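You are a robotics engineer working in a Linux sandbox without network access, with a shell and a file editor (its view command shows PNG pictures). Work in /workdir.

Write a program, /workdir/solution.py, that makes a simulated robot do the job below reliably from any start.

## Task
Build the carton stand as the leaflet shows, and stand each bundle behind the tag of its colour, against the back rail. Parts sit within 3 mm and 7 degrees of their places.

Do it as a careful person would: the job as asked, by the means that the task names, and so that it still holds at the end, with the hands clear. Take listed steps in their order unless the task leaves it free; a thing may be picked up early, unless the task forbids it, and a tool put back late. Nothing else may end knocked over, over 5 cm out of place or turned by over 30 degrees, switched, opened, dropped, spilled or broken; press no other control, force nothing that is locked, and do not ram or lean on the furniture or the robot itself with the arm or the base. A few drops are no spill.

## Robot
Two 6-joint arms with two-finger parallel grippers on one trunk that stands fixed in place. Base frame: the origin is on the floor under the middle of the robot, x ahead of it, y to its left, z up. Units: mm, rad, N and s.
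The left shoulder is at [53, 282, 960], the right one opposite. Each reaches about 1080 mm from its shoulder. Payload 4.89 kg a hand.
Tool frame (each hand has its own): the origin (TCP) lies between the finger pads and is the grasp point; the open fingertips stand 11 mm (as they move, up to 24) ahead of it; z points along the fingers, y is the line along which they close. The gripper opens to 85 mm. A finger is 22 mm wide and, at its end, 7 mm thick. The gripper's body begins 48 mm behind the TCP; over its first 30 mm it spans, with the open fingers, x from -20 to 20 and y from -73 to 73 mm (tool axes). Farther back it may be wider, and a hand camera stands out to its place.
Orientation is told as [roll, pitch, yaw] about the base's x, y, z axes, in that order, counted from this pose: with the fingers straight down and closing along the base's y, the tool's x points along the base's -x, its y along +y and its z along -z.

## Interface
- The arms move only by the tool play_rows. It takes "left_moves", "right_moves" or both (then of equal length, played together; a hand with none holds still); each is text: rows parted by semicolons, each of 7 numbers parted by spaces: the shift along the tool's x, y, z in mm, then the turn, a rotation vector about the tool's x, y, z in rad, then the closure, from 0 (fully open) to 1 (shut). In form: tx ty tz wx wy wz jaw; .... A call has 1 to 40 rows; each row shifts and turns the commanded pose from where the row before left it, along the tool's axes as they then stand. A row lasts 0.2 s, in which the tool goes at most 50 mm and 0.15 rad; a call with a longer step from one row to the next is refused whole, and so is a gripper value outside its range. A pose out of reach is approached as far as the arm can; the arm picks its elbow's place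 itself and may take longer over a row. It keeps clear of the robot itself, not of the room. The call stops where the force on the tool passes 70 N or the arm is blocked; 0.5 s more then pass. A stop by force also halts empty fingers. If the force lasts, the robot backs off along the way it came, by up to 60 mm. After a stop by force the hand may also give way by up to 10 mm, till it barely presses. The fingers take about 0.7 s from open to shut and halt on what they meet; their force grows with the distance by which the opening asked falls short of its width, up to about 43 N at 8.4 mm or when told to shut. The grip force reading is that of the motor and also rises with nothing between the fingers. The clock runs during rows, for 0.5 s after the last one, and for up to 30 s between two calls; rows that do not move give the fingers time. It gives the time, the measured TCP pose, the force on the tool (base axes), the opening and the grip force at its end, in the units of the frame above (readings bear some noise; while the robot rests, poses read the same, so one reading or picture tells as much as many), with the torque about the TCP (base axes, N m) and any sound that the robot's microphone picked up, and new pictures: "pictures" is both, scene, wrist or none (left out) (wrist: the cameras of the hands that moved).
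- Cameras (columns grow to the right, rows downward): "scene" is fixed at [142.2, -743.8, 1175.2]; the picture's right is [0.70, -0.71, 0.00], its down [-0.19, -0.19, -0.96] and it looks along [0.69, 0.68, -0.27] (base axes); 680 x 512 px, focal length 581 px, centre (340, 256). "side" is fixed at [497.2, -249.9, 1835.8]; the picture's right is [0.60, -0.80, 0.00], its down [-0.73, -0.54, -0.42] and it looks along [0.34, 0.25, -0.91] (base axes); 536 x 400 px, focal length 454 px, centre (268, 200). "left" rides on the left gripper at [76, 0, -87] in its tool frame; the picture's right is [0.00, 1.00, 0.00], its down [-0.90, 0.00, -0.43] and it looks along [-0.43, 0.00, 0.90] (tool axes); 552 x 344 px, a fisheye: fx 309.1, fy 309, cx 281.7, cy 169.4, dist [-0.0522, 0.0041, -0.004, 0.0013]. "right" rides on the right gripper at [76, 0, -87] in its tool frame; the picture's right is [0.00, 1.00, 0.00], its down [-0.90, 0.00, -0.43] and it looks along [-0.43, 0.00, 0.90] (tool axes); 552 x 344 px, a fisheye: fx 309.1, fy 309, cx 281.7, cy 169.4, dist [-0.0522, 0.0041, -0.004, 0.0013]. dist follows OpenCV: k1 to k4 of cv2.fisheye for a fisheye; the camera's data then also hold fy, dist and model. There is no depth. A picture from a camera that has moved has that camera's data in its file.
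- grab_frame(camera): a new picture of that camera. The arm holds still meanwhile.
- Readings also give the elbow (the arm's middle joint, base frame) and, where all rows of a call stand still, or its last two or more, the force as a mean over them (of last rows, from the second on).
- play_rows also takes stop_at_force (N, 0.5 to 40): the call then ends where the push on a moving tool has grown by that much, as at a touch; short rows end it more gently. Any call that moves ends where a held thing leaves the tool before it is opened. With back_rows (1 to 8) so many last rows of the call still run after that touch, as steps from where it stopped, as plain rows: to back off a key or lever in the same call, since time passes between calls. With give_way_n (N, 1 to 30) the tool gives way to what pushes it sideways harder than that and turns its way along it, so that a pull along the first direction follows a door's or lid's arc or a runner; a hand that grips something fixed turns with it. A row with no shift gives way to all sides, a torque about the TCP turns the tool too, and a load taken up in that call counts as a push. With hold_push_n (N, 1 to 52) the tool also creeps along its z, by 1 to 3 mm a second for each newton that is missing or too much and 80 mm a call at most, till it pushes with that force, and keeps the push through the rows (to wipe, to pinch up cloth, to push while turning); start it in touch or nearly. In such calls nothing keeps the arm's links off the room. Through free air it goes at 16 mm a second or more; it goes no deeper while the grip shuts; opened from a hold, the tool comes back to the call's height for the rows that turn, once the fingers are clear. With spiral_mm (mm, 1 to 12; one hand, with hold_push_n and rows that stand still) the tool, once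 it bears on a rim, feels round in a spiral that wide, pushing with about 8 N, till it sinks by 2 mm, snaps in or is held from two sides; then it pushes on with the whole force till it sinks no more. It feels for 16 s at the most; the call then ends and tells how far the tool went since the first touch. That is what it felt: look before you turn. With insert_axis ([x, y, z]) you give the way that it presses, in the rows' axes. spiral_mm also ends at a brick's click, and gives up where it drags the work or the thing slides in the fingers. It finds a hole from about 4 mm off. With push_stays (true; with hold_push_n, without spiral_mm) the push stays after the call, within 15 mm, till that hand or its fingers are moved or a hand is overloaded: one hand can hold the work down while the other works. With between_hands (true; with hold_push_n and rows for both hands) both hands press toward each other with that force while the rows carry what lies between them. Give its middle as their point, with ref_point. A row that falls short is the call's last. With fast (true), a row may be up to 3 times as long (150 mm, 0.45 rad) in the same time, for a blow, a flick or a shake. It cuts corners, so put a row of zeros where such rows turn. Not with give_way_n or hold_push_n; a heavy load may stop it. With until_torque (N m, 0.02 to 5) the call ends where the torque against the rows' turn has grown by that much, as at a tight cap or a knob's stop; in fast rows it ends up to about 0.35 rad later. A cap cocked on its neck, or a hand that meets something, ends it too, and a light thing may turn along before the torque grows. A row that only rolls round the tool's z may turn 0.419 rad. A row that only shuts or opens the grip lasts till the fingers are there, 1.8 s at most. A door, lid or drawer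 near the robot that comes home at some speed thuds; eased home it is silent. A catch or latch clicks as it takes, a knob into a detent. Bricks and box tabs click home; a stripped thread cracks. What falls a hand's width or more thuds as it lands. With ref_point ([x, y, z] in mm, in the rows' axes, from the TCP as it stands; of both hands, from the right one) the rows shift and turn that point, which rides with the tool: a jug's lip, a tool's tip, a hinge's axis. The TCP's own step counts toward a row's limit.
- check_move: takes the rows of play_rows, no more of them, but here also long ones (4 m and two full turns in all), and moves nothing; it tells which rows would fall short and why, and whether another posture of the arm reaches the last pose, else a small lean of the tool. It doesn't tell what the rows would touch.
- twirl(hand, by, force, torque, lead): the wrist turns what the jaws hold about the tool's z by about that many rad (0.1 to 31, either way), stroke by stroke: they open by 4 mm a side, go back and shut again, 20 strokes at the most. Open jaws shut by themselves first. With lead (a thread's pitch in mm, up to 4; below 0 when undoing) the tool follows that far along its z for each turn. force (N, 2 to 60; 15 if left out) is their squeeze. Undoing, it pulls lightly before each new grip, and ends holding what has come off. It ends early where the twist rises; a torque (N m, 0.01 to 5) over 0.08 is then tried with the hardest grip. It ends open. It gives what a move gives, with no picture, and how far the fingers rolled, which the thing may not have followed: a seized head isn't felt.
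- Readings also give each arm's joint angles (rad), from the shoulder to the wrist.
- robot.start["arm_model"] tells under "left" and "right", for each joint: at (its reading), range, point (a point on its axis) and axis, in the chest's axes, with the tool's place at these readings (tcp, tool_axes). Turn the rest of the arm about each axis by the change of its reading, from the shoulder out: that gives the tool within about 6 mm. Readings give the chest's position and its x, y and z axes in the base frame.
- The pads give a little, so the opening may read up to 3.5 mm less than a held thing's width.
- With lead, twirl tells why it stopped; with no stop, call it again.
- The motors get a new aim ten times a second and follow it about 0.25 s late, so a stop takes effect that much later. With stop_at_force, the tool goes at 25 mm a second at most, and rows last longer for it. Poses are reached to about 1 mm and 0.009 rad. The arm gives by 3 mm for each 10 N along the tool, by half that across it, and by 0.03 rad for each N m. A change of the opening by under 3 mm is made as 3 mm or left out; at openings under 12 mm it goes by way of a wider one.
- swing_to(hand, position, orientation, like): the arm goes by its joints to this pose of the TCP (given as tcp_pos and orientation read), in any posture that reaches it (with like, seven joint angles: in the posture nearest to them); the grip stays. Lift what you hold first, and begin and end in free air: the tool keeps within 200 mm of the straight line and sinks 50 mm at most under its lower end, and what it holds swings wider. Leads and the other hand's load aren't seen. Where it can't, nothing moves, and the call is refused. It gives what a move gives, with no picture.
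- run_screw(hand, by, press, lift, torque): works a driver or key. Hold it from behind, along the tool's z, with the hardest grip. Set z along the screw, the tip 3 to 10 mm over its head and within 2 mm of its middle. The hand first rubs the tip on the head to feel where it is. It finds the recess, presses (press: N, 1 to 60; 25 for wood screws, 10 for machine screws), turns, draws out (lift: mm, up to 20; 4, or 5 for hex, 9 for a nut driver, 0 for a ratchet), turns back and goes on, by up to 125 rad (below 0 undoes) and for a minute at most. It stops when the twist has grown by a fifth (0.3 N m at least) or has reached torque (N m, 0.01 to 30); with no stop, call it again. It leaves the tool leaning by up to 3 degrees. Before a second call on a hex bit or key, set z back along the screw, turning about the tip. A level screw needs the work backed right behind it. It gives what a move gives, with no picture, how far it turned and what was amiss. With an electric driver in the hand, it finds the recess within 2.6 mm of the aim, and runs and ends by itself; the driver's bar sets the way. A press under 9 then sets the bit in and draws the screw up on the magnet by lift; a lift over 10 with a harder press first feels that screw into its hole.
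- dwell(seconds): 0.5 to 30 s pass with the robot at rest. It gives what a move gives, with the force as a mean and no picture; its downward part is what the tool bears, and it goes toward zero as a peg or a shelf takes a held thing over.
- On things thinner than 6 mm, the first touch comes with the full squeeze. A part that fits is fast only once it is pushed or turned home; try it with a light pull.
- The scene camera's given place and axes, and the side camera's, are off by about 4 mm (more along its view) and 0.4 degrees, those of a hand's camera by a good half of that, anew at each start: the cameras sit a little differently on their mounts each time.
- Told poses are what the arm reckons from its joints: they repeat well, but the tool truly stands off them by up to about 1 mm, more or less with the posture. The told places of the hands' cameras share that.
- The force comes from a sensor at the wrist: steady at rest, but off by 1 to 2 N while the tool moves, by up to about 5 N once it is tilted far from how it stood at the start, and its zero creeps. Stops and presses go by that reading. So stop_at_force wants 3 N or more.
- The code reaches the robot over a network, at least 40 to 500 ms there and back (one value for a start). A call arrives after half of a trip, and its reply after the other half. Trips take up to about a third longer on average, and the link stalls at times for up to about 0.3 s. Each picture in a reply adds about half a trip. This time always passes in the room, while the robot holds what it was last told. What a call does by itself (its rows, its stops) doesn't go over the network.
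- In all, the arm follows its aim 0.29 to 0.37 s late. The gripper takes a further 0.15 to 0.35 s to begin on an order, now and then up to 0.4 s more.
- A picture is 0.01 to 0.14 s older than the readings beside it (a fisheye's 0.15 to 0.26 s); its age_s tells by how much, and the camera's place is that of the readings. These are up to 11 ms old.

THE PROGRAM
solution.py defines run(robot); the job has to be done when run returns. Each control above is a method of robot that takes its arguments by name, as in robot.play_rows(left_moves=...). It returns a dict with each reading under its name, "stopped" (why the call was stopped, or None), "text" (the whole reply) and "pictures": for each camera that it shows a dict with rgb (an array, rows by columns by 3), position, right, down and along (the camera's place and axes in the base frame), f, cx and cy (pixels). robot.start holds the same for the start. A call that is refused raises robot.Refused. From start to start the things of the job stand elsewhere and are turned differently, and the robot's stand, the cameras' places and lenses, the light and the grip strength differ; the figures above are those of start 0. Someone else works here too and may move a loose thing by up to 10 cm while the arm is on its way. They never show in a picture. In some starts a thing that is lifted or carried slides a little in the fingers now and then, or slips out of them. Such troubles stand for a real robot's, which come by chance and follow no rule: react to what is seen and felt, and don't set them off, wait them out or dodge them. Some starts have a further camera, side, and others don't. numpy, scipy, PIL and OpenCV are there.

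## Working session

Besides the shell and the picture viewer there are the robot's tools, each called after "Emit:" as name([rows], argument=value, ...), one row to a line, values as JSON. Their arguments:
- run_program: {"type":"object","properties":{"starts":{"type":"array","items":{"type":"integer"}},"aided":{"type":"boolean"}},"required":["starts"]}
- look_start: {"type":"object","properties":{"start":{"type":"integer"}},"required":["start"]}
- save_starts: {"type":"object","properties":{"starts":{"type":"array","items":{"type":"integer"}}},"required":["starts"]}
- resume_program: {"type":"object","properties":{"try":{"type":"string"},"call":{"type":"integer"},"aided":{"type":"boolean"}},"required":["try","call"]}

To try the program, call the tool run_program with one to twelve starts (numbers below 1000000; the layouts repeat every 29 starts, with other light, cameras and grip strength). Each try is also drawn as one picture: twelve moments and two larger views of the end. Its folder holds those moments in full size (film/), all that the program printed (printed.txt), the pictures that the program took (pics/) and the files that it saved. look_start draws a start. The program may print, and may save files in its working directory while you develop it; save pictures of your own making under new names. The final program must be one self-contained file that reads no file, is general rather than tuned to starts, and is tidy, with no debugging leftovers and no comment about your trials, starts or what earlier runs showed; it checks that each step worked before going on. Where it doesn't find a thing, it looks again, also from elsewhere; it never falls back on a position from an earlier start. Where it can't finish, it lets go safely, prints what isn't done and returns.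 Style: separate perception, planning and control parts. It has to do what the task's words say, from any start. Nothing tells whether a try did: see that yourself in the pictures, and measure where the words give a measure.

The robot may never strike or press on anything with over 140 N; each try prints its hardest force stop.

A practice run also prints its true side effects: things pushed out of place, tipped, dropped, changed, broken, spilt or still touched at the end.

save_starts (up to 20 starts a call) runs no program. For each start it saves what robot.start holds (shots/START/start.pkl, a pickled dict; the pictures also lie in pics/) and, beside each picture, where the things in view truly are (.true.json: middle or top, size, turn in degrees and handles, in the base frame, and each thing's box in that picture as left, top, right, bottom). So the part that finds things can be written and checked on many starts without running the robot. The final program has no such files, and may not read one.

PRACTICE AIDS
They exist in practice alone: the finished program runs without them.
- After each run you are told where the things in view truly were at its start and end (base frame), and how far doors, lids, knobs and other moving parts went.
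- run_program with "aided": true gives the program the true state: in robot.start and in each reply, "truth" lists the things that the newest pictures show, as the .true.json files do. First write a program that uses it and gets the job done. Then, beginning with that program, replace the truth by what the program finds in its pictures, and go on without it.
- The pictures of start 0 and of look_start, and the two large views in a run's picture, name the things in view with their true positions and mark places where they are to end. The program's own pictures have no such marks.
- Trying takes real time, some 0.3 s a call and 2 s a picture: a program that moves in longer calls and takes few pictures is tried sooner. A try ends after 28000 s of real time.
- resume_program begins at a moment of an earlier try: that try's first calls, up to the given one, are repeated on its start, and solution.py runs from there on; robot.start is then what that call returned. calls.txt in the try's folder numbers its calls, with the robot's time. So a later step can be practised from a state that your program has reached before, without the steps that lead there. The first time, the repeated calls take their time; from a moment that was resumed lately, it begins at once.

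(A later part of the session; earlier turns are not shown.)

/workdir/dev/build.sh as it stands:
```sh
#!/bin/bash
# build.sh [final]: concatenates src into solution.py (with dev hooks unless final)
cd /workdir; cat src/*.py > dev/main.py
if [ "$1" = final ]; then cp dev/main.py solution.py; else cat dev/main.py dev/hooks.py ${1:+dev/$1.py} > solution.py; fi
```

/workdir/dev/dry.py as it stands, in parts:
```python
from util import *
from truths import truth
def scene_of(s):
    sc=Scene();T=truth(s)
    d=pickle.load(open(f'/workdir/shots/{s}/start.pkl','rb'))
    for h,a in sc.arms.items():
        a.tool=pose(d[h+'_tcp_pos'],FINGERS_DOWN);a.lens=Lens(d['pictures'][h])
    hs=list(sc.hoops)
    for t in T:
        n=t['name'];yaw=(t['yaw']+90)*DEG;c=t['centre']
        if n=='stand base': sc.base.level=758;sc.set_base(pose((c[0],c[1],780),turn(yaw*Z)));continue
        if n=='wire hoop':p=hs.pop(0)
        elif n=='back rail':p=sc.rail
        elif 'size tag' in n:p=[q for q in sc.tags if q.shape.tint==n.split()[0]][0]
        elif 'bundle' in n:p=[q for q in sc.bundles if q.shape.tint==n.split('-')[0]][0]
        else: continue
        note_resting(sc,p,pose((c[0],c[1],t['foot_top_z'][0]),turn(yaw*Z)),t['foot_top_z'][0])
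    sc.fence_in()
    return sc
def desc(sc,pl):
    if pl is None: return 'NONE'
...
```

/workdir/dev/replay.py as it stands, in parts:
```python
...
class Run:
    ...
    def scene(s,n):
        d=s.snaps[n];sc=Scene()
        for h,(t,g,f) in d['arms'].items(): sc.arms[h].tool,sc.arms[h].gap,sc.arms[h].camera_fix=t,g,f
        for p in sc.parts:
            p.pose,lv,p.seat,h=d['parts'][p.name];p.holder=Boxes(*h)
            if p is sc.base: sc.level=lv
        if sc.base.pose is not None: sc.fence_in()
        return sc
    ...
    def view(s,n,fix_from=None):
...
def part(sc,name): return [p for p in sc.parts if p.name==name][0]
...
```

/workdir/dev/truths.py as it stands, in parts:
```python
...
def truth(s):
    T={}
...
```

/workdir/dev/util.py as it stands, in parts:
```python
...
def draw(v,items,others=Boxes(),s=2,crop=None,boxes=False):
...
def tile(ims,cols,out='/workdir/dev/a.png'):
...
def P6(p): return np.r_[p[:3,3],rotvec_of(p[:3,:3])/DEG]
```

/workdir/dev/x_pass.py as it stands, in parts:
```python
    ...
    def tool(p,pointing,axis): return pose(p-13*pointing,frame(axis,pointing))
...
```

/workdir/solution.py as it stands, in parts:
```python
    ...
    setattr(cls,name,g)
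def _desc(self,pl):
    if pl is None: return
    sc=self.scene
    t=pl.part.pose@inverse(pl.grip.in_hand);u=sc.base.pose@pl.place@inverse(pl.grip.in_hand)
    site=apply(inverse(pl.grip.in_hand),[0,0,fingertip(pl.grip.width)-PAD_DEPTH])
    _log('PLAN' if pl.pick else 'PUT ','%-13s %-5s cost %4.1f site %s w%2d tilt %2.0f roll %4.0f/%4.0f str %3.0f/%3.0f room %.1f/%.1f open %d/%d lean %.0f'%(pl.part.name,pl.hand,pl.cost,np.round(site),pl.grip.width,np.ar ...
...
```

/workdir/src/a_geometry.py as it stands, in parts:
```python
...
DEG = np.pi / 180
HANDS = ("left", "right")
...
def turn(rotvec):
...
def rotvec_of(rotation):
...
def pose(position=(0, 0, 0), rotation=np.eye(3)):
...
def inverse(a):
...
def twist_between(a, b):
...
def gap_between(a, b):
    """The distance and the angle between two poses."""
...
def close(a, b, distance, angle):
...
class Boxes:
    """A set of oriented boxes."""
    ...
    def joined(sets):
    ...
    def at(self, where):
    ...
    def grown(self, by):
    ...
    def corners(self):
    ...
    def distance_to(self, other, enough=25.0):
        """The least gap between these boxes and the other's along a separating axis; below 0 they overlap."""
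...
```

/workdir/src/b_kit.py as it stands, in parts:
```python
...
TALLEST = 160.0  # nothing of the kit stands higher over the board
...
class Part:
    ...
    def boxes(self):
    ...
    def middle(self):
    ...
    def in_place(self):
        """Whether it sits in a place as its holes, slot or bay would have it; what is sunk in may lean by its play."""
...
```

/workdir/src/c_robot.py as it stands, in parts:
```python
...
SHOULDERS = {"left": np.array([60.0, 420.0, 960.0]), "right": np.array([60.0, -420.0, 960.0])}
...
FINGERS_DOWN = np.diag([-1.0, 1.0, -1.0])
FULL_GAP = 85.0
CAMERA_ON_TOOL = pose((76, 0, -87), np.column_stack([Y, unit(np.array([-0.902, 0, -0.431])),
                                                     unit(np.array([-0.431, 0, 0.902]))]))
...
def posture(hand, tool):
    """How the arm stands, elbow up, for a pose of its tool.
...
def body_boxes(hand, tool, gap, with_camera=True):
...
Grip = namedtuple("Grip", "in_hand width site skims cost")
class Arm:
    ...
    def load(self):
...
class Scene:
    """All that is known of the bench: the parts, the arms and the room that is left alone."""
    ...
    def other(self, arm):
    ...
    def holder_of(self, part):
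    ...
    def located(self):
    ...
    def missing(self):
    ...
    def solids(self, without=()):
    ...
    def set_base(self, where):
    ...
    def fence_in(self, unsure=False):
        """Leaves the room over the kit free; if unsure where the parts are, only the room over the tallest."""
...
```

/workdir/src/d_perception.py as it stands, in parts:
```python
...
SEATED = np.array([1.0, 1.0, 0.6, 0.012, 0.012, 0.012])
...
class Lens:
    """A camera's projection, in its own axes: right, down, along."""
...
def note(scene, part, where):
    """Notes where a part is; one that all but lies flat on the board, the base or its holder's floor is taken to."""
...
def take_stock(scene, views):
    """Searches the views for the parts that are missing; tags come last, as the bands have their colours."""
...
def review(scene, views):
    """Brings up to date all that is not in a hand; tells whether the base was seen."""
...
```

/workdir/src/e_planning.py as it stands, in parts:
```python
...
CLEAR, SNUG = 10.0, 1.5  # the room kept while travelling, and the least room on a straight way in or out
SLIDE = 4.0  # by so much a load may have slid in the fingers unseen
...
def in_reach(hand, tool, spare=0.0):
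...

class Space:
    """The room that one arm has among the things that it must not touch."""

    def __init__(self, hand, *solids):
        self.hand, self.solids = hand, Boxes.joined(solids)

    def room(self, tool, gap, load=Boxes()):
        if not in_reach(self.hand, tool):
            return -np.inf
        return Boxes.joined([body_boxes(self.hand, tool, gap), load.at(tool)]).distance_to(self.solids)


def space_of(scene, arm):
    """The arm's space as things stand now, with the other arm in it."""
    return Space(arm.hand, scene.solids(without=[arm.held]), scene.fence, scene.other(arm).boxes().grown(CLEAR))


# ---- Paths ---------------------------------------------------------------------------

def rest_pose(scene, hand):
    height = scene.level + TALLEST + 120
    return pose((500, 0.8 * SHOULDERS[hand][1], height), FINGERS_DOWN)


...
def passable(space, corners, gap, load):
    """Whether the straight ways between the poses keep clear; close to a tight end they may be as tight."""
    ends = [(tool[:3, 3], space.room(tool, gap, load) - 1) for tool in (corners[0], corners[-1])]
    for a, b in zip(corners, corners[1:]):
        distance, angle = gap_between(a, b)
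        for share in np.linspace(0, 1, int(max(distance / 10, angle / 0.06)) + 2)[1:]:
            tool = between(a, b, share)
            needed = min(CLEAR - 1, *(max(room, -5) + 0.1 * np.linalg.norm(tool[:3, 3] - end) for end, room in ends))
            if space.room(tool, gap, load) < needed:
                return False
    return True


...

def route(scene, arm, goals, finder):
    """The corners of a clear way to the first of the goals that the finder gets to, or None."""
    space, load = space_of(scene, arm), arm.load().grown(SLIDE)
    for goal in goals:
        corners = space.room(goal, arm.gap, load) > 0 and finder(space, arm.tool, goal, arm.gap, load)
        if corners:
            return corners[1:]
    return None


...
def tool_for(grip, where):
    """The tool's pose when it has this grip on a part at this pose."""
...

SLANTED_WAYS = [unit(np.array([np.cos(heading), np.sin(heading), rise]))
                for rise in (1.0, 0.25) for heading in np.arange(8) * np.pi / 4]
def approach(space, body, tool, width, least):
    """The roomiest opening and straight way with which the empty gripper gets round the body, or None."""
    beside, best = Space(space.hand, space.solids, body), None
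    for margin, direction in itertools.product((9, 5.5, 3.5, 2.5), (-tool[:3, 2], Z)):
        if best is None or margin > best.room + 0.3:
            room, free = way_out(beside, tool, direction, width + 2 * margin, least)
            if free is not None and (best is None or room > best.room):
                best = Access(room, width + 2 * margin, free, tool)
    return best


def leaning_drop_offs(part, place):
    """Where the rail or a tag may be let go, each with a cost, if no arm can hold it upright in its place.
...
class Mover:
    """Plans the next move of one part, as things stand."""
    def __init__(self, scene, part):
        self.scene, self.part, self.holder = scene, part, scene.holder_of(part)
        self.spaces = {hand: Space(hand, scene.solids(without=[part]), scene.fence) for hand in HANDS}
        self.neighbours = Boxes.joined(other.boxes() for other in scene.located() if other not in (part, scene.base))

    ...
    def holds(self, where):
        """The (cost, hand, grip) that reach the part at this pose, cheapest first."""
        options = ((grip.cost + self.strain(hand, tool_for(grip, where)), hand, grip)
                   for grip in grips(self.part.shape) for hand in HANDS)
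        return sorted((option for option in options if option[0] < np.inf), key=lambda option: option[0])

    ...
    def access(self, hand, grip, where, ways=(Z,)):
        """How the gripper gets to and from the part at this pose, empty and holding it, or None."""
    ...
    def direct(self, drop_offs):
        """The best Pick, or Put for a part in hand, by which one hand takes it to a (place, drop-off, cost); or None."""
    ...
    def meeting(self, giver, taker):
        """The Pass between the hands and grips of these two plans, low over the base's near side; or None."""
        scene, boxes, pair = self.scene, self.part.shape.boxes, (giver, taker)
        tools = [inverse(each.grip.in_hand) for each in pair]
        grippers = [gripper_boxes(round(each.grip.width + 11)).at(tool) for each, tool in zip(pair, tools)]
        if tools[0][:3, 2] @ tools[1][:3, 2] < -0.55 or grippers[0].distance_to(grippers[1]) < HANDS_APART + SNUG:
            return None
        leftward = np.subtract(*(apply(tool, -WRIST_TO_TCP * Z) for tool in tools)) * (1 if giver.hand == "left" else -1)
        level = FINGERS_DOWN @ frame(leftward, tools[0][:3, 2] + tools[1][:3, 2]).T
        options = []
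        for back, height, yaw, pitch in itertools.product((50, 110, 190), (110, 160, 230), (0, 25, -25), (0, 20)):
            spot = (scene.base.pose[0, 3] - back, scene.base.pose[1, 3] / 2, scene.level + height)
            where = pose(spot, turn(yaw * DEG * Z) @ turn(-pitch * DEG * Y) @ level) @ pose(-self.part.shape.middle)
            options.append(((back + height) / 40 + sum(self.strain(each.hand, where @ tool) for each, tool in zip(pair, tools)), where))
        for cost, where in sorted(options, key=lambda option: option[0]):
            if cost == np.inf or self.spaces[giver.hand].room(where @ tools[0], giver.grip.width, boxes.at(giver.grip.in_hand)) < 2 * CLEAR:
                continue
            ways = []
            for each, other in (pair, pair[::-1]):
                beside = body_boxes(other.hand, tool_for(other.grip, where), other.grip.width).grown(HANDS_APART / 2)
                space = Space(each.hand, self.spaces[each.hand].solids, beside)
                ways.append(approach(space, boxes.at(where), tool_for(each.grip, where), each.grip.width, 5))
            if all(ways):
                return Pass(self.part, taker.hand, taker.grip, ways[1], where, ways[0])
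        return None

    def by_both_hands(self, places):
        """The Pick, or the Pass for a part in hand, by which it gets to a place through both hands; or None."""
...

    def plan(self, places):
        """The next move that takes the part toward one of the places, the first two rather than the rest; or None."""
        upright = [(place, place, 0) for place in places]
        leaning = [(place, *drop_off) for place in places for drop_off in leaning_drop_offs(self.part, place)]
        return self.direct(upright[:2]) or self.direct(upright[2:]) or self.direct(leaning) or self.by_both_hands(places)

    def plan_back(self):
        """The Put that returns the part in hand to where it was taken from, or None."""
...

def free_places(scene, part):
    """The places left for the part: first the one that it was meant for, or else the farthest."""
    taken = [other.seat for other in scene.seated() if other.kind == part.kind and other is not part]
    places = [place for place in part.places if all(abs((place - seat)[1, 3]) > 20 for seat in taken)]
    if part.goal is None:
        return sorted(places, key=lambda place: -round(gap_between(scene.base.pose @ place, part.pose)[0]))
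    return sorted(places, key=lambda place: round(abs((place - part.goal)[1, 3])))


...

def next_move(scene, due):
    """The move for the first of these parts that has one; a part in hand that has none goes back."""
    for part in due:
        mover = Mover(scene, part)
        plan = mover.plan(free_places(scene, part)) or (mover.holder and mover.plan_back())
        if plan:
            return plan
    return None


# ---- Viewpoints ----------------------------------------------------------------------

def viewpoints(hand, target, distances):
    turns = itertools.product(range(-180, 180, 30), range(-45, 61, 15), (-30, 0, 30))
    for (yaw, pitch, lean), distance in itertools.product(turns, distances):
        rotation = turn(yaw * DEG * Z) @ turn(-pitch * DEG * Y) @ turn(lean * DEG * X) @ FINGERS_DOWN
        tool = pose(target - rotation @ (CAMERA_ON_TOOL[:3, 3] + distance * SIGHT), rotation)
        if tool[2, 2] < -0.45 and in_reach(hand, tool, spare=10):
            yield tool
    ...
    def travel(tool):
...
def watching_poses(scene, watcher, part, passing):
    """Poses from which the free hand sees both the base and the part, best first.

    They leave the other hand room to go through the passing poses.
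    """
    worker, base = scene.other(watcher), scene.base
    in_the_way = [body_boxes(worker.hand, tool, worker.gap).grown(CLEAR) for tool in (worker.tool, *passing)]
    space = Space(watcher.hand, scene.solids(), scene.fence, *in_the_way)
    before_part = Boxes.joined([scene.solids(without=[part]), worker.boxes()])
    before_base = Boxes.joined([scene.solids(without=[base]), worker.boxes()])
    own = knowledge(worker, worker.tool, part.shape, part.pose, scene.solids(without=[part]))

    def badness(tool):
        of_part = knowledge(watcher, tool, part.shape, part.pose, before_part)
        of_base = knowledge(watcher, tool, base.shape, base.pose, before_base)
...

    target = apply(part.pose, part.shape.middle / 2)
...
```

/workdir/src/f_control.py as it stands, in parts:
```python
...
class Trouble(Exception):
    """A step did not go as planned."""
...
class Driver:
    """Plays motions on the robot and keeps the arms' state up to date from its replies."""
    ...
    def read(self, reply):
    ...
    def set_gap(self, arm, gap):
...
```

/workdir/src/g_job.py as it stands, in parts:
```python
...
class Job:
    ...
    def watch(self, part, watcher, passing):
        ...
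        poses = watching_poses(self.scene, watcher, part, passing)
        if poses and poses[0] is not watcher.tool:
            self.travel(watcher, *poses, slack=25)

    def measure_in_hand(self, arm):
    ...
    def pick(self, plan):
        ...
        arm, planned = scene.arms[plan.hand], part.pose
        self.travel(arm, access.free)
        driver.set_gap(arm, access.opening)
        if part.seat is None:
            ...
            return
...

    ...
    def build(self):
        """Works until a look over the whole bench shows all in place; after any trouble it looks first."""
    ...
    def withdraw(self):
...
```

```bash
cd /workdir && cat > dev/hooks.py <<'E'


# ---------------- dev hooks ----------------
import time as _t, pickle as _pk, traceback as _tb
np.set_printoptions(precision=2, suppress=True, linewidth=220)
def _P6(p): return None if p is None else np.r_[p[:3,3],rotvec_of(p[:3,:3])/DEG]
_S={'clock':0,'n':0,'views':0}
_LOG=open('log.txt','w')
def _log(*a,loud=False):
    print('[%3d %5.0fs]'%(_S['n'],_S['clock']),*a,flush=True,file=_LOG)
    if loud: print('[%3d]'%_S['n'],*a,flush=True)
_play=Driver.play
def _dplay(self,arm,poses,**o):
    t0=arm.tool
    try: r=_play(self,arm,poses,**o)
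    except Trouble:
        r=_S['last'];_S['n']+=1;_log('   LOST in play',arm.hand,len(poses),'from',t0[:3,3],'at',arm.tool[:3,3],'gap',arm.gap,(r['stopped'] or '')[:70],loud=True);raise
    _S['clock']=r['clock'];_S['n']+=1
    e=twist_between(poses[-1],arm.tool)
    extra=[x for x in r['text'].split('\n') if not x.startswith(('left_','right_','chest','clock','left joints','right joints','stopped')) and x.strip()]
    _log('   play',arm.hand,len(poses),o or '','at',arm.tool[:3,3],'err',np.r_[e[:3],e[3:]/DEG],'F',arm.force,'gap',arm.gap,r[arm.hand+'_grip_force'],(r['stopped'] or '')[:130],extra or '',loud=bool(not o and (r['stopped'] or np.linalg.norm(e[:3])>6)))
    return r
Driver.play=_dplay
_look=Driver.look
def _dlook(self,arm):
    v=_look(self,arm);_S['n']+=1;v.n=_S['n']
    sc=_S['job'].scene
    _S.setdefault('snaps',{})[v.n]=dict(hand=arm.hand,arms={h:(a.tool,a.gap,a.camera_fix) for h,a in sc.arms.items()},parts={p.name:(p.pose,sc.level,p.seat,(p.holder.centres,p.holder.halves,p.holder.axes)) for p in sc.parts},
        more={p.name:(p.goal,p.picked_at,p.lost_at) for p in sc.parts},held={h:(a.held.name,tuple(a.grip)) for h,a in sc.arms.items() if a.held},back=sc.back)
    return v
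Driver.look=_dlook
_fit=fit
def fit(views,items,others,reaches,mounts=None):
    r=_fit(views,items,others,reaches,mounts)
    if (len(views)<=2 and _S['n']>3) or mounts is not None or r[0].support>0.5 and _S['n']>3:
        for it,f in list(zip(items,r))[:1]+list(zip(items,r))[1:][-1:]:
            if it.rides: continue
            d=twist_between(it.guess,f.pose)
            _log('   fit',it.shape.kind,it.shape.tint,[getattr(v,'n',0) for v in views],'sup %.2f n %d'%(f.support,f.count),'moved',np.r_[d[:3],d[3:]/DEG],'to',f.pose[:3,3])
    if mounts: _log('mounts',{h:_P6(m) for h,m in mounts.items()})
    return r
def _wrap(cls,name,before=None,after=None):
    f=getattr(cls,name)
    def g(self,*a,**k):
        if before: before(self,*a,**k)
        r=f(self,*a,**k)
        if after: after(self,r,*a,**k)
        return r
    setattr(cls,name,g)
def _desc(sc,pl):
    if pl is None: return 'NONE'
    kind=type(pl).__name__.upper()
    t=tool_for(pl.grip,pl.meeting if kind=='PASS' else pl.part.pose if kind=='PICK' else sc.base.pose@pl.drop_off);ps=posture(pl.hand,t)
    return '%-4s %-13s %-5s cost %4.1f site %s w%2d%s tilt %2.0f roll %4.0f str %3.0f room %.1f open %d'%(kind,pl.part.name,pl.hand,getattr(pl,'cost',0),np.round(pl.grip.site[:3,3]),pl.grip.width,' skim'*bool(pl.grip.skims),np.arccos(-t[2,2])/DEG,ps.roll/DEG,ps.stretch,pl.access.room,pl.access.opening)+(' lean %.0f'%(np.arccos(min(1,pl.drop_off[2,2]))/DEG) if kind=='PUT' else ' at %s'%t[:3,3].round())
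_next=next_move
def next_move(sc,due):
    t=_t.process_time();pl=_next(sc,due);_log(_desc(sc,pl),'cpu %.1f'%(_t.process_time()-t),loud=pl is None or type(pl) is Pass or pl.grip.cost>5.9);return pl
def _dump(self,*a,**k):
    for p in self.scene.parts: _log('PART',p.name,_P6(p.pose),'seat' if p.seat is not None else '','OK' if p.in_place() else '')
_wrap(Job,'survey',after=_dump)
def _seat(self,r,plan):
    p=plan.part
    if self.scene.holder_of(p): return _log('REPLAN',p.name,loud=True)
    if p.seat is None: return _log('NOT SEATED',p.name,_P6(p.pose),loud=True)
    pl=min(p.places,key=lambda q:sum(gap_between(q,p.seat)));d=twist_between(pl,p.seat)
    _log('SEAT',p.name,np.r_[d[:3],d[3:]/DEG],'base',_P6(self.scene.base.pose),'' if p.in_place() else 'OFF',loud=not p.in_place())
_wrap(Job,'put',after=_seat)
_wrap(Job,'lower',after=lambda self,r,arm,plan,feeling:r or _log('LOWER FAILED',plan.part.name,loud=True))
_wrap(Job,'__init__',after=lambda self,r,*a:_S.update(job=self))
_Tinit=Trouble.__init__
def _tinit(self,*a):
    _Tinit(self,*a);_log('TROUBLE',*a)
Trouble.__init__=_tinit
_run=run
def run(robot):
    try: _run(robot)
    except Exception: _tb.print_exc(file=__import__('sys').stdout)
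    finally:
        _pk.dump(_S.get('snaps'),open('snaps.pkl','wb'));_log('END cpu %.0f clock %.0f'%(_t.process_time(),_S['clock']),loud=True)

_read=Driver.read
def _dread(self,reply):
    _S['last']=reply;_read(self,reply)
Driver.read=_dread
E
python - <<'E'
s=open('/workdir/dev/hooks.py').read()
desc=s[s.index('def _desc'):s.index('_next=')].replace('_desc','desc')
open('/workdir/dev/dry.py','w').write('''from util import *
from truths import truth
def scene_of(s):
    sc=Scene();T=truth(s)
    d=pickle.load(open(f'/workdir/shots/{s}/start.pkl','rb'))
    for h,a in sc.arms.items():
        a.tool=pose(d[h+'_tcp_pos'],FINGERS_DOWN);a.lens=Lens(d['pictures'][h])
    hs=list(sc.hoops);sc.level=758
    for t in sorted(T,key=lambda t:t['name']!='stand base'):
        n=t['name'];yaw=(t['yaw']+90)*DEG;c=t['centre']
        if n=='stand base': sc.set_base(pose((c[0],c[1],780),turn(yaw*Z)));continue
        if n=='wire hoop':p=hs.pop(0)
        elif n=='back rail':p=sc.rail
        elif 'size tag' in n:p=[q for q in sc.tags if q.shape.tint==n.split()[0]][0]
        elif 'bundle' in n:p=[q for q in sc.bundles if q.shape.tint==n.split('-')[0]][0]
        else: continue
        note(sc,p,pose((c[0],c[1],t['foot_top_z'][0]),turn(yaw*Z)))
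    sc.fence_in()
    return sc
'''+desc)
E
cat > dev/fake.py <<'E'
"""kinematic dry run: perception replaced by truth"""
import sys;sys.path.insert(0,'/workdir/dev')
from dry import *
class Fake:
    Refused=ZeroDivisionError
    def __init__(s,n):
        s.start=pickle.load(open(f'/workdir/shots/{n}/start.pkl','rb'));s.clock=0;s.calls=0;s.pics=0
        s.T={h:pose(s.start[h+'_tcp_pos'],FINGERS_DOWN) for h in HANDS};s.gap={h:85. for h in HANDS};s.width={h:0 for h in HANDS};s.jaw={h:0 for h in HANDS}
    def play_rows(s,left_moves=None,right_moves=None,**k):
        h='left' if left_moves else 'right';rows=[np.array(r.split(),float) for r in (left_moves or right_moves).split(';')]
        assert len(rows)<=40
        for r in rows:
            assert np.linalg.norm(r[:3])<=50 and np.linalg.norm(r[3:6])<=.15,r
            s.T[h]=s.T[h]@pose(r[:3],turn(r[3:6]));s.clock+=max(.2,np.linalg.norm(r[:3])/25 if k else 0)
            if posture(h,s.T[h]).stretch>816: print('  !! stretch',posture(h,s.T[h]).stretch)
        if r[6]!=s.jaw[h]: s.gap[h]=max(85*(1-r[6]),s.width[h] if 85*(1-r[6])<s.width[h] else 0);s.clock+=.7
        s.jaw[h]=r[6];s.clock+=.8;s.calls+=1
        o=dict(stopped=None,text='',clock=s.clock)
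        for h in HANDS: o.update({h+'_tcp_pos':s.T[h][:3,3],h+'_orientation':Rotation.from_matrix(s.T[h][:3,:3]@FINGERS_DOWN).as_euler('xyz'),h+'_finger_gap':s.gap[h],h+'_contact_force':[0,0,0],h+'_grip_force':0})
        return o
    def grab_frame(s,camera):
        s.pics+=1;c=s.T[camera]@CAMERA_ON_TOOL
        return dict(pictures={camera:dict(s.start['pictures'][camera],position=c[:3,3],down=c[:3,1],along=c[:3,2])})
_next=main.next_move
def setup(n,verbose=False):
    tr=scene_of(n);R=Fake(n)
    def lb(sc,*a): sc.level=758;sc.set_base(tr.base.pose);return True
    def loc(sc,parts,*a):
        for p in parts:
            q=[q for q in tr.parts if q.name==p.name][0];note(sc,p,q.pose)
    main.locate_base=lb;main.locate=loc;main.calibrate=lambda *a:True;main.track=lambda *a:True;main.track_stand=lambda *a:True
    main.fit_by_stand=lambda sc,p,v,g:g[0][0].guess
    job=Job(R);R.odd=[];R.slow=0
    def nx(sc,due):
        t=time.time();pl=_next(sc,due);R.slow=max(R.slow,time.time()-t)
        if pl: R.width[pl.hand]=pl.grip.width
        if pl is None or type(pl) is Pass or type(pl) is Put and pl.drop_off is not pl.place: R.odd.append(desc(sc,pl)[:24]+desc(sc,pl)[-8:])
        if verbose: print('%4.0f'%R.clock,desc(job.scene,pl),'%.1fs'%(time.time()-t))
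        return pl
    main.next_move=nx
    pk=job.park
    def park(a):
        r=pk(a);R.parks=getattr(R,'parks',0)+1
        if verbose: print('   park',a.hand,r)
        return r
    job.park=park
    return tr,R,job
def go(n,verbose=False):
    tr,R,job=setup(n,verbose)
    t=time.time();res=job.build();job.withdraw()
    print(n,res,'sim %.0f calls %d pics %d parks %d cpu %.0f slow %.1f'%(R.clock,R.calls,R.pics,getattr(R,'parks',0),time.time()-t,R.slow),R.odd,flush=True)
if __name__=='__main__':
    for n in sys.argv[1:]: go(int(n),len(sys.argv)==2)
E
dev/build.sh && cd dev && OMP_NUM_THREADS=1 python fake.py 0
```

```text
  75 PICK hoop 5        right cost  5.2 site [ 0.  0. 83.] w 6 tilt 30 roll   22 str 792 room 9.2 open 24 at [905.  99. 856.] 0.8s
  90 PUT  hoop 5        right cost  2.9 site [ 0.  0. 83.] w 6 tilt 30 roll    5 str 678 room 5.1 open 17 lean 0 0.0s
 110 PICK hoop 4        right cost  5.0 site [ 0.  0. 83.] w 6 tilt 40 roll   23 str 794 room 9.2 open 24 at [901. 144. 855.] 0.8s
   park left None
 128 PUT  hoop 4        right cost  2.2 site [ 0.  0. 83.] w 6 tilt 40 roll    7 str 667 room 9.2 open 24 lean 0 0.0s
 149 PICK hoop 3        left  cost  4.2 site [ 0.  0. 83.] w 6 tilt 30 roll   -9 str 662 room 9.2 open 24 at [902. 189. 856.] 0.7s
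 164 PUT  hoop 3        left  cost  2.4 site [ 0.  0. 83.] w 6 tilt 30 roll  -25 str 795 room 9.2 open 24 lean 0 0.0s
   park right None
 188 PICK hoop 2        left  cost  3.6 site [ 0.  0. 83.] w 6 tilt 20 roll   -6 str 683 room 9.2 open 24 at [902. 234. 857.] 0.7s
 201 PUT  hoop 2        left  cost  2.1 site [ 0.  0. 83.] w 6 tilt 20 roll  -22 str 796 room 9.2 open 24 lean 0 0.0s
 219 PICK hoop 1        left  cost  3.1 site [ 0.  0. 83.] w 6 tilt 20 roll   -3 str 672 room 9.2 open 24 at [900. 279. 857.] 0.7s
 232 PUT  hoop 1        left  cost  1.6 site [ 0.  0. 83.] w 6 tilt 20 roll  -19 str 770 room 9.2 open 24 lean 0 0.0s
 250 PICK back rail     right cost 22.1 site [  0. -65.  21.] w18 tilt 20 roll   92 str 592 room 6.9 open 36 at [ 735. -156.  791.] 1.2s
 262 PUT  back rail     right cost 18.3 site [  0. -65.  21.] w18 tilt 24 roll   92 str 808 room 4.3 open 29 lean 14 0.0s
   park left None
 284 PICK green tag     left  cost  3.0 site [ 0.  0. 41.] w 6 tilt  0 roll   78 str 664 room 9.0 open 24 at [780. 152. 816.] 0.2s
 301 PUT  green tag     left  cost  1.5 site [ 0.  0. 41.] w 6 tilt  0 roll   67 str 741 room 9.0 open 24 lean 0 0.0s
 320 PICK blue tag      left  cost  3.0 site [ 0.  0. 41.] w 6 tilt  0 roll   88 str 624 room 9.0 open 24 at [775. 280. 816.] 0.2s
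 332 PUT  blue tag      left  cost  1.5 site [ 0.  0. 41.] w 6 tilt  0 roll   64 str 770 room 9.0 open 24 lean 0 0.0s
   park right None
 358 PICK orange tag    right cost  3.0 site [ 0.  0. 41.] w 6 tilt  0 roll  -66 str 779 room 9.0 open 24 at [782.  88. 816.] 0.2s
   park left None
 380 PUT  orange tag    right cost  1.5 site [ 0.  0. 41.] w 6 tilt  0 roll  -79 str 691 room 9.0 open 24 lean 0 0.0s
 399 PICK red tag       left  cost  3.9 site [ 0.  0. 41.] w 6 tilt 20 roll   89 str 617 room 9.0 open 24 at [778. 221. 815.] 0.2s
 412 PUT  red tag       left  cost  2.1 site [ 0.  0. 41.] w 6 tilt 20 roll   61 str 777 room 6.9 open 24 lean 0 0.0s
   park right None
 438 PICK orange bundle right cost  2.8 site [  0.   0. 109.] w34 tilt 10 roll   -0 str 710 room 9.0 open 52 at [ 892. -257.  879.] 5.6s
 454 PUT  orange bundle right cost  1.4 site [  0.   0. 109.] w34 tilt 10 roll   10 str 781 room 9.0 open 52 lean 0 0.0s
   park left None
 479 PICK red bundle    right cost  7.5 site [  0.   0. 123.] w34 tilt 10 roll   -9 str 703 room 9.0 open 52 at [ 897. -389.  893.] 6.2s
 491 PUT  red bundle    right cost  6.1 site [  0.   0. 123.] w34 tilt 10 roll    7 str 759 room 2.0 open 39 lean 0 0.0s
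 511 PICK green bundle  right cost  3.9 site [-13.   0.  87.] w34 tilt 20 roll   -5 str 643 room 9.0 open 52 at [ 880. -324.  856.] 0.2s
 523 PUT  green bundle  right cost  2.0 site [-13.   0.  87.] w34 tilt 20 roll   16 str 783 room 7.1 open 52 lean 0 0.0s
   park left None
 551 PICK blue bundle   right cost  8.2 site [-13.   0.  97.] w34 tilt 10 roll  -14 str 687 room 9.0 open 52 at [ 886. -456.  867.] 0.6s
 565 PUT  blue bundle   right cost  6.5 site [-13.   0.  97.] w34 tilt 10 roll   13 str 794 room 2.0 open 39 lean 0 0.0s
   park left None
   park left None
   park right None
0 True sim 622 calls 201 pics 93 parks 11 cpu 33 slow 6.2 ['PUT  back rail     right lean 14']
```

```bash
cd /workdir && python - <<'E'
p='src/e_planning.py';s=open(p).read()
a,b=s.index('    def plan(self, places):'),s.index('def free_places(')
s=s[:a]+'''    def by_one_hand(self, places):
        """The Pick, or the Put for a part in hand, toward one of the places, the first two rather than the rest; or None."""
        upright = [(place, place, 0) for place in places]
        leaning = [(place, *drop_off) for place in places for drop_off in leaning_drop_offs(self.part, place)]
        return self.direct(upright[:2]) or self.direct(upright[2:]) or self.direct(leaning)

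    def back(self):
        """The Put that returns the part in hand to where it was taken from, or None."""
        origin = inverse(self.scene.base.pose) @ self.part.picked_at
        return self.direct([(origin, origin, 0)])


'''+s[b:]
a,b=s.index('def next_move('),s.index('# ---- Viewpoints')
s=s[:a]+'''def next_move(scene, due):
    """The move for one of these parts: for one that was handled, else the first easy one, else the least hard; or None."""
    hard = []
    for part in due:
        mover, places = Mover(scene, part), free_places(scene, part)
        plan = mover.by_one_hand(places)
        if part.picked_at is not None:
            plan = plan or mover.by_both_hands(places) or (mover.holder and mover.back())
        if plan and (part.picked_at is not None or plan.cost < EASY):
            return plan
        hard += [plan] if plan else []
    if hard:
        return min(hard, key=lambda plan: plan.cost)
    plans = (Mover(scene, part).by_both_hands(free_places(scene, part)) for part in due if part.picked_at is None)
    return next(filter(None, plans), None)


'''+s[b:]
s=s.replace('''SLANTED_WAYS =''','''EASY = 10.0  # the cost of a plan that is not worth bettering
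SLANTED_WAYS =''')
s=s.replace('''        return sorted((option for option in options if option[0] < np.inf), key=lambda option: option[0])''','''        return sorted((option for option in options if option[0] < np.inf), key=lambda option: option[0])''')
open(p,'w').write(s)
p='src/g_job.py';s=open(p).read()
s=s.replace(".plan_back()",".back()")
open(p,'w').write(s)
E
dev/build.sh && cd dev && export OMP_NUM_THREADS=1 && (python fake.py $(seq 1 2 28) > f1.txt 2>&1 & python fake.py $(seq 2 2 28) > f2.txt 2>&1; wait; cat f1.txt f2.txt | cut -c1-200)
```

```text
1 True sim 626 calls 201 pics 93 parks 13 cpu 29 slow 4.0 []
3 True sim 602 calls 197 pics 93 parks 11 cpu 26 slow 2.7 []
5 True sim 594 calls 197 pics 93 parks 11 cpu 25 slow 2.5 []
7 True sim 602 calls 198 pics 93 parks 10 cpu 27 slow 2.4 []
9 True sim 620 calls 195 pics 93 parks 9 cpu 34 slow 4.6 []
11 True sim 610 calls 198 pics 93 parks 9 cpu 24 slow 2.4 ['PUT  back rail     right9 lean 8']
Looking again: the left arm did not get there: it has no clear way.
Looking again: the left arm did not get there: it has no clear way.
Looking again: the left arm did not get there: it has no clear way.
Looking again: the left arm did not get there: it has no clear way.
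Looking again: the left arm did not get there: it has no clear way.
Looking again: the left arm did not get there: it has no clear way.
Looking again: the left arm did not get there: it has no clear way.
Looking again: the left arm did not get there: it has no clear way.
Looking again: the left arm did not get there: it has no clear way.
Looking again: the left arm did not get there: it has no clear way.
Looking again: the left arm did not get there: it has no clear way.
Looking again: the left arm did not get there: it has no clear way.
Looking again: the left arm did not get there: it has no clear way.
Looking again: the left arm did not get there: it has no clear way.
13 False sim 738 calls 246 pics 150 parks 24 cpu 60 slow 2.6 ['PUT  red tag       right4 lean 8']
15 True sim 592 calls 197 pics 93 parks 10 cpu 25 slow 1.9 []
17 True sim 576 calls 195 pics 93 parks 9 cpu 23 slow 1.6 ['PUT  back rail     left  lean 10']
19 True sim 579 calls 196 pics 93 parks 9 cpu 23 slow 1.2 []
21 True sim 601 calls 198 pics 93 parks 12 cpu 27 slow 4.2 []
23 True sim 563 calls 193 pics 93 parks 8 cpu 22 slow 1.6 ['PUT  back rail     left  lean 10']
25 True sim 597 calls 197 pics 93 parks 11 cpu 29 slow 3.9 []
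27 True sim 576 calls 195 pics 93 parks 9 cpu 24 slow 1.7 ['PUT  back rail     left  lean 10']
2 True sim 612 calls 199 pics 93 parks 12 cpu 28 slow 2.9 ['PUT  back rail     right6 lean 4']
4 True sim 613 calls 201 pics 93 parks 11 cpu 25 slow 1.8 ['PUT  back rail     right lean 12']
6 True sim 597 calls 197 pics 93 parks 11 cpu 29 slow 4.0 []
Looking again: the right arm did not get there: it has no clear way.
Looking again: the left arm did not get there: it has no clear way.
Looking again: the left arm did not get there: it has no clear way.
Looking again: the left arm did not get there: it has no clear way.
Looking again: the left arm did not get there: it has no clear way.
Looking again: the left arm did not get there: it has no clear way.
Looking again: the left arm did not get there: it has no clear way.
Looking again: the left arm did not get there: it has no clear way.
Looking again: the left arm did not get there: it has no clear way.
Looking again: the left arm did not get there: it has no clear way.
Looking again: the left arm did not get there: it has no clear way.
Looking again: the left arm did not get there: it has no clear way.
Looking again: the left arm did not get there: it has no clear way.
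Looking again: the left arm did not get there: it has no clear way.
8 False sim 425 calls 137 pics 63 parks 9 cpu 57 slow 1.5 ['PUT  back rail     right lean 10']
10 True sim 590 calls 197 pics 93 parks 10 cpu 26 slow 2.2 []
12 True sim 613 calls 199 pics 93 parks 10 cpu 25 slow 2.6 ['PUT  back rail     right6 lean 4']
14 True sim 591 calls 197 pics 93 parks 10 cpu 25 slow 1.8 []
16 True sim 616 calls 198 pics 93 parks 10 cpu 23 slow 2.7 []
18 True sim 620 calls 197 pics 93 parks 9 cpu 23 slow 2.8 []
20 True sim 622 calls 199 pics 93 parks 11 cpu 26 slow 3.3 []
22 True sim 622 calls 199 pics 93 parks 10 cpu 22 slow 1.8 ['PUT  back rail     right lean 12']
24 True sim 597 calls 198 pics 93 parks 11 cpu 24 slow 1.7 []
26 True sim 611 calls 198 pics 93 parks 11 cpu 26 slow 2.0 []
28 True sim 590 calls 195 pics 93 parks 8 cpu 26 slow 1.6 ['PUT  back rail     right lean 12']
```

```bash
cd /workdir/dev && cat > dbg1.py <<'E'
from fake import *
main.MOST_TROUBLES=2
tr,R,job=setup(int(sys.argv[1]),True)
w=job.way_for
def way(arm,goals):
    r=w(arm,goals)
    if r is None:
        sc=job.scene;sp=space_of(sc,arm);ld=arm.load().grown(SLIDE)
        print('NO WAY',arm.hand,'at',P6(arm.tool),posture(arm.hand,arm.tool)[:3],'room',sp.room(arm.tool,arm.gap,ld),'other',P6(sc.other(arm).tool))
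        for g in goals[:3]: print('   goal',P6(g),posture(arm.hand,g)[:3],sp.room(g,arm.gap,ld))
    return r
job.way_for=way
job.build()
E
export OMP_NUM_THREADS=1; python dbg1.py 8 | tail -16 | cut -c1-220 > d1.txt & python dbg1.py 13 | tail -16 | cut -c1-220; wait; echo; cat d1.txt
```

```text
 407 PICK red tag       right cost 15.1 site [ 0.  0. 41.] w 6 tilt 30 roll  -51 str 807 room 9.0 open 24 at [725. 324. 814.] 0.9s
   park left None
 429 PUT  red tag       right cost 12.2 site [ 0.  0. 41.] w 6 tilt 22 roll   12 str 764 room 5.0 open 24 lean 8 0.1s
 450 PICK orange bundle left  cost  5.4 site [-13.   0. 109.] w34 tilt 20 roll  -30 str 776 room 9.0 open 52 at [ 808. -145.  878.] 1.7s
   park right None
 469 PUT  orange bundle left  cost  3.5 site [-13.   0. 109.] w34 tilt 20 roll   78 str 787 room 9.0 open 52 lean 0 0.0s
 491 PICK red bundle    left  cost 14.0 site [-13.   0. 123.] w34 tilt 50 roll  -31 str 807 room 8.1 open 52 at [ 803. -277.  889.] 2.2s
   park right None
NO WAY left at [895.03  72.7  945.89 115.31 117.35 -20.33] (np.float64(791.9823575737199), np.float64(0.941508124717138), np.float64(1.389084986419335)) room 20.846991288328894 other [ 500.   -336.   1038.01    0.   -180
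   goal [ 756.74 -277.    927.37    0.    130.      0.  ] (np.float64(779.8325007655478), np.float64(0.8417026390908784), np.float64(-0.5683848624212855)) -20.998534543404332
Looking again: the left arm did not get there: it has no clear way.
 513 PICK red bundle    left  cost 14.0 site [-13.   0. 123.] w34 tilt 50 roll  -31 str 807 room 8.1 open 52 at [ 803. -277.  889.] 2.0s
   park right None
NO WAY left at [719.77 297.   971.69  -0.   165.     0.  ] (np.float64(544.4130735690014), np.float64(0.9999888376909245), np.float64(0.017761605654682242)) room 25.0 other [ 500. -336. 1038.    0. -180.    0.]
   goal [ 756.74 -277.    927.37    0.    130.      0.  ] (np.float64(779.8325007655478), np.float64(0.8417026390908784), np.float64(-0.5683848624212855)) -21.000896960600283
Looking again: the left arm did not get there: it has no clear way.

 328 PUT  blue tag      left  cost  1.8 site [ 0.  0. 41.] w 6 tilt  0 roll   63 str 791 room 9.0 open 24 lean 0 0.0s
   park right None
 355 PICK orange tag    right cost  3.0 site [ 0.  0. 41.] w 6 tilt  0 roll  -66 str 757 room 9.0 open 24 at [784.  46. 816.] 0.1s
   park left None
 378 PUT  orange tag    right cost  1.5 site [ 0.  0. 41.] w 6 tilt  0 roll  -80 str 671 room 9.0 open 24 lean 0 0.0s
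 397 PICK red tag       right cost  4.4 site [ 0.  0. 41.] w 6 tilt 10 roll  119 str 803 room 9.0 open 24 at [783. 172. 816.] 0.2s
 416 PUT  red tag       right cost  1.8 site [ 0.  0. 41.] w 6 tilt 10 roll   93 str 642 room 8.3 open 24 lean 0 0.0s
   park left None
NO WAY right at [ 783.02  171.7   846.04 -122.05 -122.05  -10.68] (np.float64(807.0131809331548), np.float64(0.988351502832927), np.float64(2.079286157083329)) room -16.38705985856135 other [698.52 -69.84 926.75  14.56 1
   goal [ 788.   -207.3   854.04 -122.05 -122.05  -10.68] (np.float64(649.0954342341524), np.float64(0.9848461581075012), np.float64(1.6216752786091233)) 13.99998600002099
Looking again: the right arm did not get there: it has no clear way.
NO WAY left at [698.52 -69.84 926.75  14.56 131.2  -35.16] (np.float64(537.472236686468), np.float64(0.9791328751136783), np.float64(-0.30215023640487687)) room -16.380983899938393 other [ 783.02  171.7   846.04 -122.05 
   goal [698.52 -69.84 968.    14.56 131.2  -35.16] (np.float64(541.8699055791379), np.float64(0.9791328751136783), np.float64(-0.30215023640487687)) -33.010527364525295
   goal [698.52 -69.84 998.    14.56 131.2  -35.16] (np.float64(547.0031029484027), np.float64(0.9791328751136783), np.float64(-0.30215023640487687)) -53.76795333124332
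   goal [ 698.52  -69.84 1028.     14.56  131.2   -35.16] (np.float64(553.7163485919642), np.float64(0.9791328751136783), np.float64(-0.30215023640487687)) -71.71931642741265
Looking again: the left arm did not get there: it has no clear way.
```

```bash
cd /workdir && python - <<'E'
p='src/e_planning.py';s=open(p).read()
a,b=s.index('class Space:'),s.index('# ---- Paths')
s=s[:a]+'''class Space:
    """The room that one arm has among the things that it must not touch, and beside the other arm."""

    def __init__(self, hand, *solids, other_arm=Boxes()):
        self.hand, self.solids, self.other_arm = hand, Boxes.joined(solids), other_arm

    def rooms(self, tool, gap, load=Boxes()):
        if not in_reach(self.hand, tool):
            return np.full(2, -np.inf)
        body = Boxes.joined([body_boxes(self.hand, tool, gap), load.at(tool)])
        return np.array([body.distance_to(self.solids), body.distance_to(self.other_arm)])

    def room(self, tool, gap, load=Boxes()):
        return self.rooms(tool, gap, load).min()


def space_of(scene, arm):
    """The arm's space as things stand now."""
    return Space(arm.hand, scene.solids(without=[arm.held]), scene.fence, other_arm=scene.other(arm).boxes().grown(CLEAR))


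'''+s[b:]
s=s.replace('''    height = scene.level + TALLEST + 120
    return pose((500, 0.8 * SHOULDERS[hand][1], height), FINGERS_DOWN)
''','''    return pose((440, SHOULDERS[hand][1], scene.level + TALLEST + 120), FINGERS_DOWN)
''')
s=s.replace('''    ends = [(tool[:3, 3], space.room(tool, gap, load) - 1) for tool in (corners[0], corners[-1])]''',
'''    ends = [(tool[:3, 3], np.maximum(space.rooms(tool, gap, load), (-6, -40)) - 1) for tool in (corners[0], corners[-1])]''')
s=s.replace('''            needed = min(CLEAR - 1, *(max(room, -5) + 0.1 * np.linalg.norm(tool[:3, 3] - end) for end, room in ends))
            if space.room(tool, gap, load) < needed:''','''            needed = np.min([rooms + 0.1 * np.linalg.norm(tool[:3, 3] - end) for end, rooms in ends], 0)
            if (space.rooms(tool, gap, load) < np.minimum(needed, CLEAR - 1)).any():''')
s=s.replace('''Space(space.hand, space.solids, body), None''','''Space(space.hand, space.solids, body, other_arm=space.other_arm), None''')
s=s.replace('''        self.spaces = {hand: Space(hand, scene.solids(without=[part]), scene.fence) for hand in HANDS}
''','''        parked = [body_boxes(hand, rest_pose(scene, hand), FULL_GAP).grown(2 * CLEAR) for hand in HANDS]
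        self.spaces = {hand: Space(hand, scene.solids(without=[part]), scene.fence, other_arm=other)
                       for hand, other in zip(HANDS, parked[::-1])}
''')
s=s.replace('''Space(each.hand, self.spaces[each.hand].solids, beside)''','''Space(each.hand, self.spaces[each.hand].solids, other_arm=beside)''')
s=s.replace('''def route(scene, arm, goals, finder):''','''def in_the_way(scene, arm, tools):
    """Whether the other arm stands too close to any of these poses of the arm's tool."""
    return any(space_of(scene, arm).rooms(tool, FULL_GAP)[1] < CLEAR for tool in tools)


def route(scene, arm, goals, finder):''')
s=s.replace("    in_the_way = [body_boxes(worker","    swept = [body_boxes(worker").replace("scene.fence, *in_the_way)","scene.fence, *swept)")
open(p,'w').write(s)
p='src/g_job.py';s=open(p).read()
s=s.replace('''        self.travel(arm, access.free)
        driver.set_gap(arm, access.opening)''','''        if in_the_way(scene, arm, (access.free, tool_for(plan.grip, planned), access.lifted)):
            self.park(scene.other(arm))
        self.travel(arm, access.free)
        driver.set_gap(arm, access.opening)''')
s=s.replace('''        if poses and poses[0] is not watcher.tool:
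            self.travel(watcher, *poses, slack=25)
''','''        if not poses:
            self.park(watcher)
        elif poses[0] is not watcher.tool:
            self.travel(watcher, *poses, slack=25)
''')
open(p,'w').write(s)
E
dev/build.sh && cd dev && export OMP_NUM_THREADS=1 && (python fake.py 13 9 $(seq 1 2 7) 11 $(seq 15 2 28) > f1.txt 2>&1 & python fake.py $(seq 0 2 28) > f2.txt 2>&1; wait; cat f1.txt f2.txt | uniq | cut -c1-200)
```

```text
13 True sim 656 calls 201 pics 93 parks 13 cpu 28 slow 2.3 ['PUT  red tag       right4 lean 8']
9 True sim 626 calls 195 pics 93 parks 9 cpu 33 slow 4.8 []
1 True sim 631 calls 201 pics 93 parks 13 cpu 29 slow 4.2 []
3 True sim 606 calls 197 pics 93 parks 11 cpu 26 slow 2.8 []
5 True sim 603 calls 197 pics 93 parks 11 cpu 25 slow 2.6 []
7 True sim 608 calls 199 pics 93 parks 10 cpu 26 slow 2.3 []
11 True sim 616 calls 198 pics 93 parks 9 cpu 24 slow 2.5 ['PUT  back rail     right9 lean 8']
15 True sim 606 calls 197 pics 93 parks 10 cpu 27 slow 2.0 []
17 True sim 584 calls 196 pics 93 parks 9 cpu 26 slow 1.8 ['PUT  back rail     left  lean 10']
19 True sim 596 calls 197 pics 93 parks 9 cpu 25 slow 1.3 []
21 True sim 611 calls 198 pics 93 parks 12 cpu 30 slow 4.6 []
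23 True sim 570 calls 194 pics 93 parks 8 cpu 23 slow 1.7 ['PUT  back rail     left  lean 10']
25 True sim 605 calls 198 pics 93 parks 11 cpu 30 slow 4.2 []
27 True sim 581 calls 195 pics 93 parks 9 cpu 26 slow 1.8 ['PUT  back rail     left  lean 10']
0 True sim 625 calls 201 pics 93 parks 11 cpu 24 slow 1.7 ['PUT  back rail     right lean 14']
2 True sim 619 calls 199 pics 93 parks 12 cpu 26 slow 3.0 ['PUT  back rail     right6 lean 4']
4 True sim 624 calls 202 pics 93 parks 12 cpu 25 slow 1.8 ['PUT  back rail     right lean 12']
6 True sim 606 calls 198 pics 93 parks 11 cpu 28 slow 3.9 []
8 True sim 630 calls 200 pics 93 parks 10 cpu 23 slow 1.8 ['PUT  back rail     right lean 10']
10 True sim 608 calls 198 pics 93 parks 10 cpu 26 slow 2.2 []
12 True sim 621 calls 199 pics 93 parks 10 cpu 24 slow 2.6 ['PUT  back rail     right6 lean 4']
14 True sim 604 calls 197 pics 93 parks 10 cpu 25 slow 1.8 []
16 True sim 628 calls 199 pics 93 parks 11 cpu 24 slow 2.9 []
18 True sim 619 calls 200 pics 93 parks 10 cpu 25 slow 3.0 []
20 True sim 628 calls 199 pics 93 parks 11 cpu 27 slow 3.5 []
22 True sim 624 calls 199 pics 93 parks 10 cpu 22 slow 1.8 ['PUT  back rail     right lean 12']
24 True sim 600 calls 198 pics 93 parks 11 cpu 24 slow 1.6 []
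26 True sim 617 calls 198 pics 93 parks 11 cpu 26 slow 2.0 []
28 True sim 599 calls 196 pics 93 parks 9 cpu 27 slow 1.7 ['PUT  back rail     right lean 12']
```

```bash
cd /workdir/dev && python - <<'E'
s=open('replay.py').read()
s=s.replace('''        if sc.base.pose is not None: sc.fence_in()''','''            if 'more' in d: p.goal,p.picked_at,p.lost_at=d['more'][p.name]
        for h,(nm,g) in d.get('held',{}).items(): sc.arms[h].held,sc.arms[h].grip=part(sc,nm),Grip(*g)
        sc.back=d.get('back',0)
        if sc.base.pose is not None: sc.fence_in()''')
open('replay.py','w').write(s)
E
cat > stock.py <<'E'
"""stock.py RUN first count [lost x y z]: re-runs review + take_stock on a run's views"""
from replay import *
r=Run(sys.argv[1]);ns=[n for n in sorted(r.snaps) if n>=int(sys.argv[2])][:int(sys.argv[3])]
sc=r.scene(ns[-1]);views=[r.view(n) for n in ns];print(ns)
for p in sc.missing():
    if len(sys.argv)>4: p.lost_at=np.array(sys.argv[4:7],float)
was={p.name:p.pose for p in sc.parts}
_fr=main.fit_part
def fr(sc,p,v,g,tr):
    x=_fr(sc,p,v,g,tr)
    if x.support>.5 and p.pose is None or p.pose is not None and x.support<.85: print('   ',p.name,'fit',P6(x.pose),'%.2f'%x.support,x.count)
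    return x
main.fit_part=fr
t=time.time();print(review(sc,views));take_stock(sc,views);print('%.1fs'%(time.time()-t))
for p in sc.parts:
    if p.pose is None or was[p.name] is None or not close(p.pose,was[p.name],1.5,.03): print(p.name,None if p.pose is None else (P6(p.pose),p.middle()))
ims=[draw(v,[(p.shape,p.pose) for p in sc.located()],Boxes.joined(p.holder for p in sc.parts),s=1) for v in views[-9:]];tile(ims,3)
E
export OMP_NUM_THREADS=1; python stock.py 011_start3 24 6 | tail -16; python stock.py 011_start3 84 6 820 150 850
```

```text
    red tag fit [688.06 268.57 762.4    0.06   0.14   0.25] 0.96 221
4.3s
hoop 1 (array([818.68, 237.86, 761.86,  -0.  ,   0.  ,   0.28]), array([818.68, 237.86, 804.86]))
hoop 2 (array([818.44, 283.11, 761.86,   0.  ,   0.  ,   0.23]), array([818.44, 283.11, 804.86]))
hoop 3 (array([818.01, 328.22, 761.86,   0.  ,   0.  ,   0.27]), array([818.01, 328.22, 804.86]))
hoop 4 (array([818.73, 192.76, 761.86,  -0.  ,   0.  ,   0.32]), array([818.73, 192.76, 804.86]))
hoop 5 (array([818.97, 147.76, 761.86,  -0.  ,   0.  ,   0.3 ]), array([818.97, 147.76, 804.86]))
back rail (array([635.69, -33.08, 758.06,   0.  ,  -0.  ,   0.35]), array([635.69, -33.08, 772.06]))
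green tag (array([688.67, 204.8 , 762.06,  -0.  ,   0.  ,   0.3 ]), array([688.67, 204.8 , 787.06]))
blue tag (array([687.86, 333.03, 762.06,  -0.  ,   0.  ,   0.11]), array([687.86, 333.03, 787.06]))
orange tag (array([689.  , 140.37, 762.06,  -0.  ,   0.  ,   0.26]), array([689.  , 140.37, 787.06]))
red tag (array([688.06, 268.57, 762.06,   0.  ,   0.  ,   0.25]), array([688.06, 268.57, 787.06]))
green bundle (array([ 792.18, -273.4 ,  758.06,   -0.  ,    0.  ,    0.02]), array([ 792.18, -273.4 ,  808.06]))
blue bundle (array([ 793.64, -405.07,  758.06,    0.  ,    0.  ,    0.23]), array([ 793.64, -405.07,  813.06]))
orange bundle (array([ 791.96, -207.38,  758.06,   -0.  ,    0.  ,    0.29]), array([ 791.96, -207.38,  819.06]))
red bundle (array([ 792.73, -339.34,  758.06,    0.  ,    0.  ,    0.32]), array([ 792.73, -339.34,  826.06]))
[85, 87, 89, 91, 93, 95]
True
    hoop 4 fit [818.31 325.02 767.38  -0.43  -3.18  -0.97] 0.74 100
    hoop 4 fit [585.57 291.21 761.84  -0.    -0.02  90.45] 0.87 30
    hoop 4 fit [586.38 166.93 761.8   -0.02   0.    89.58] 0.55 56
    hoop 4 fit [586.22 197.01 761.81  -0.03  -0.01  90.09] 0.69 36
    hoop 4 fit [585.41 277.63 761.87  -0.    -0.01  90.44] 0.88 24
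    hoop 4 fit [586.4  135.1  761.78  -0.04  -0.    88.92] 0.51 65
    hoop 4 fit [ 790.23 -291.77  761.83    0.03   -0.      3.01] 0.81 32
    hoop 4 fit [585.52 308.78 761.82   0.    -0.02  90.49] 0.56 39
7.5s
hoop 4 None
```

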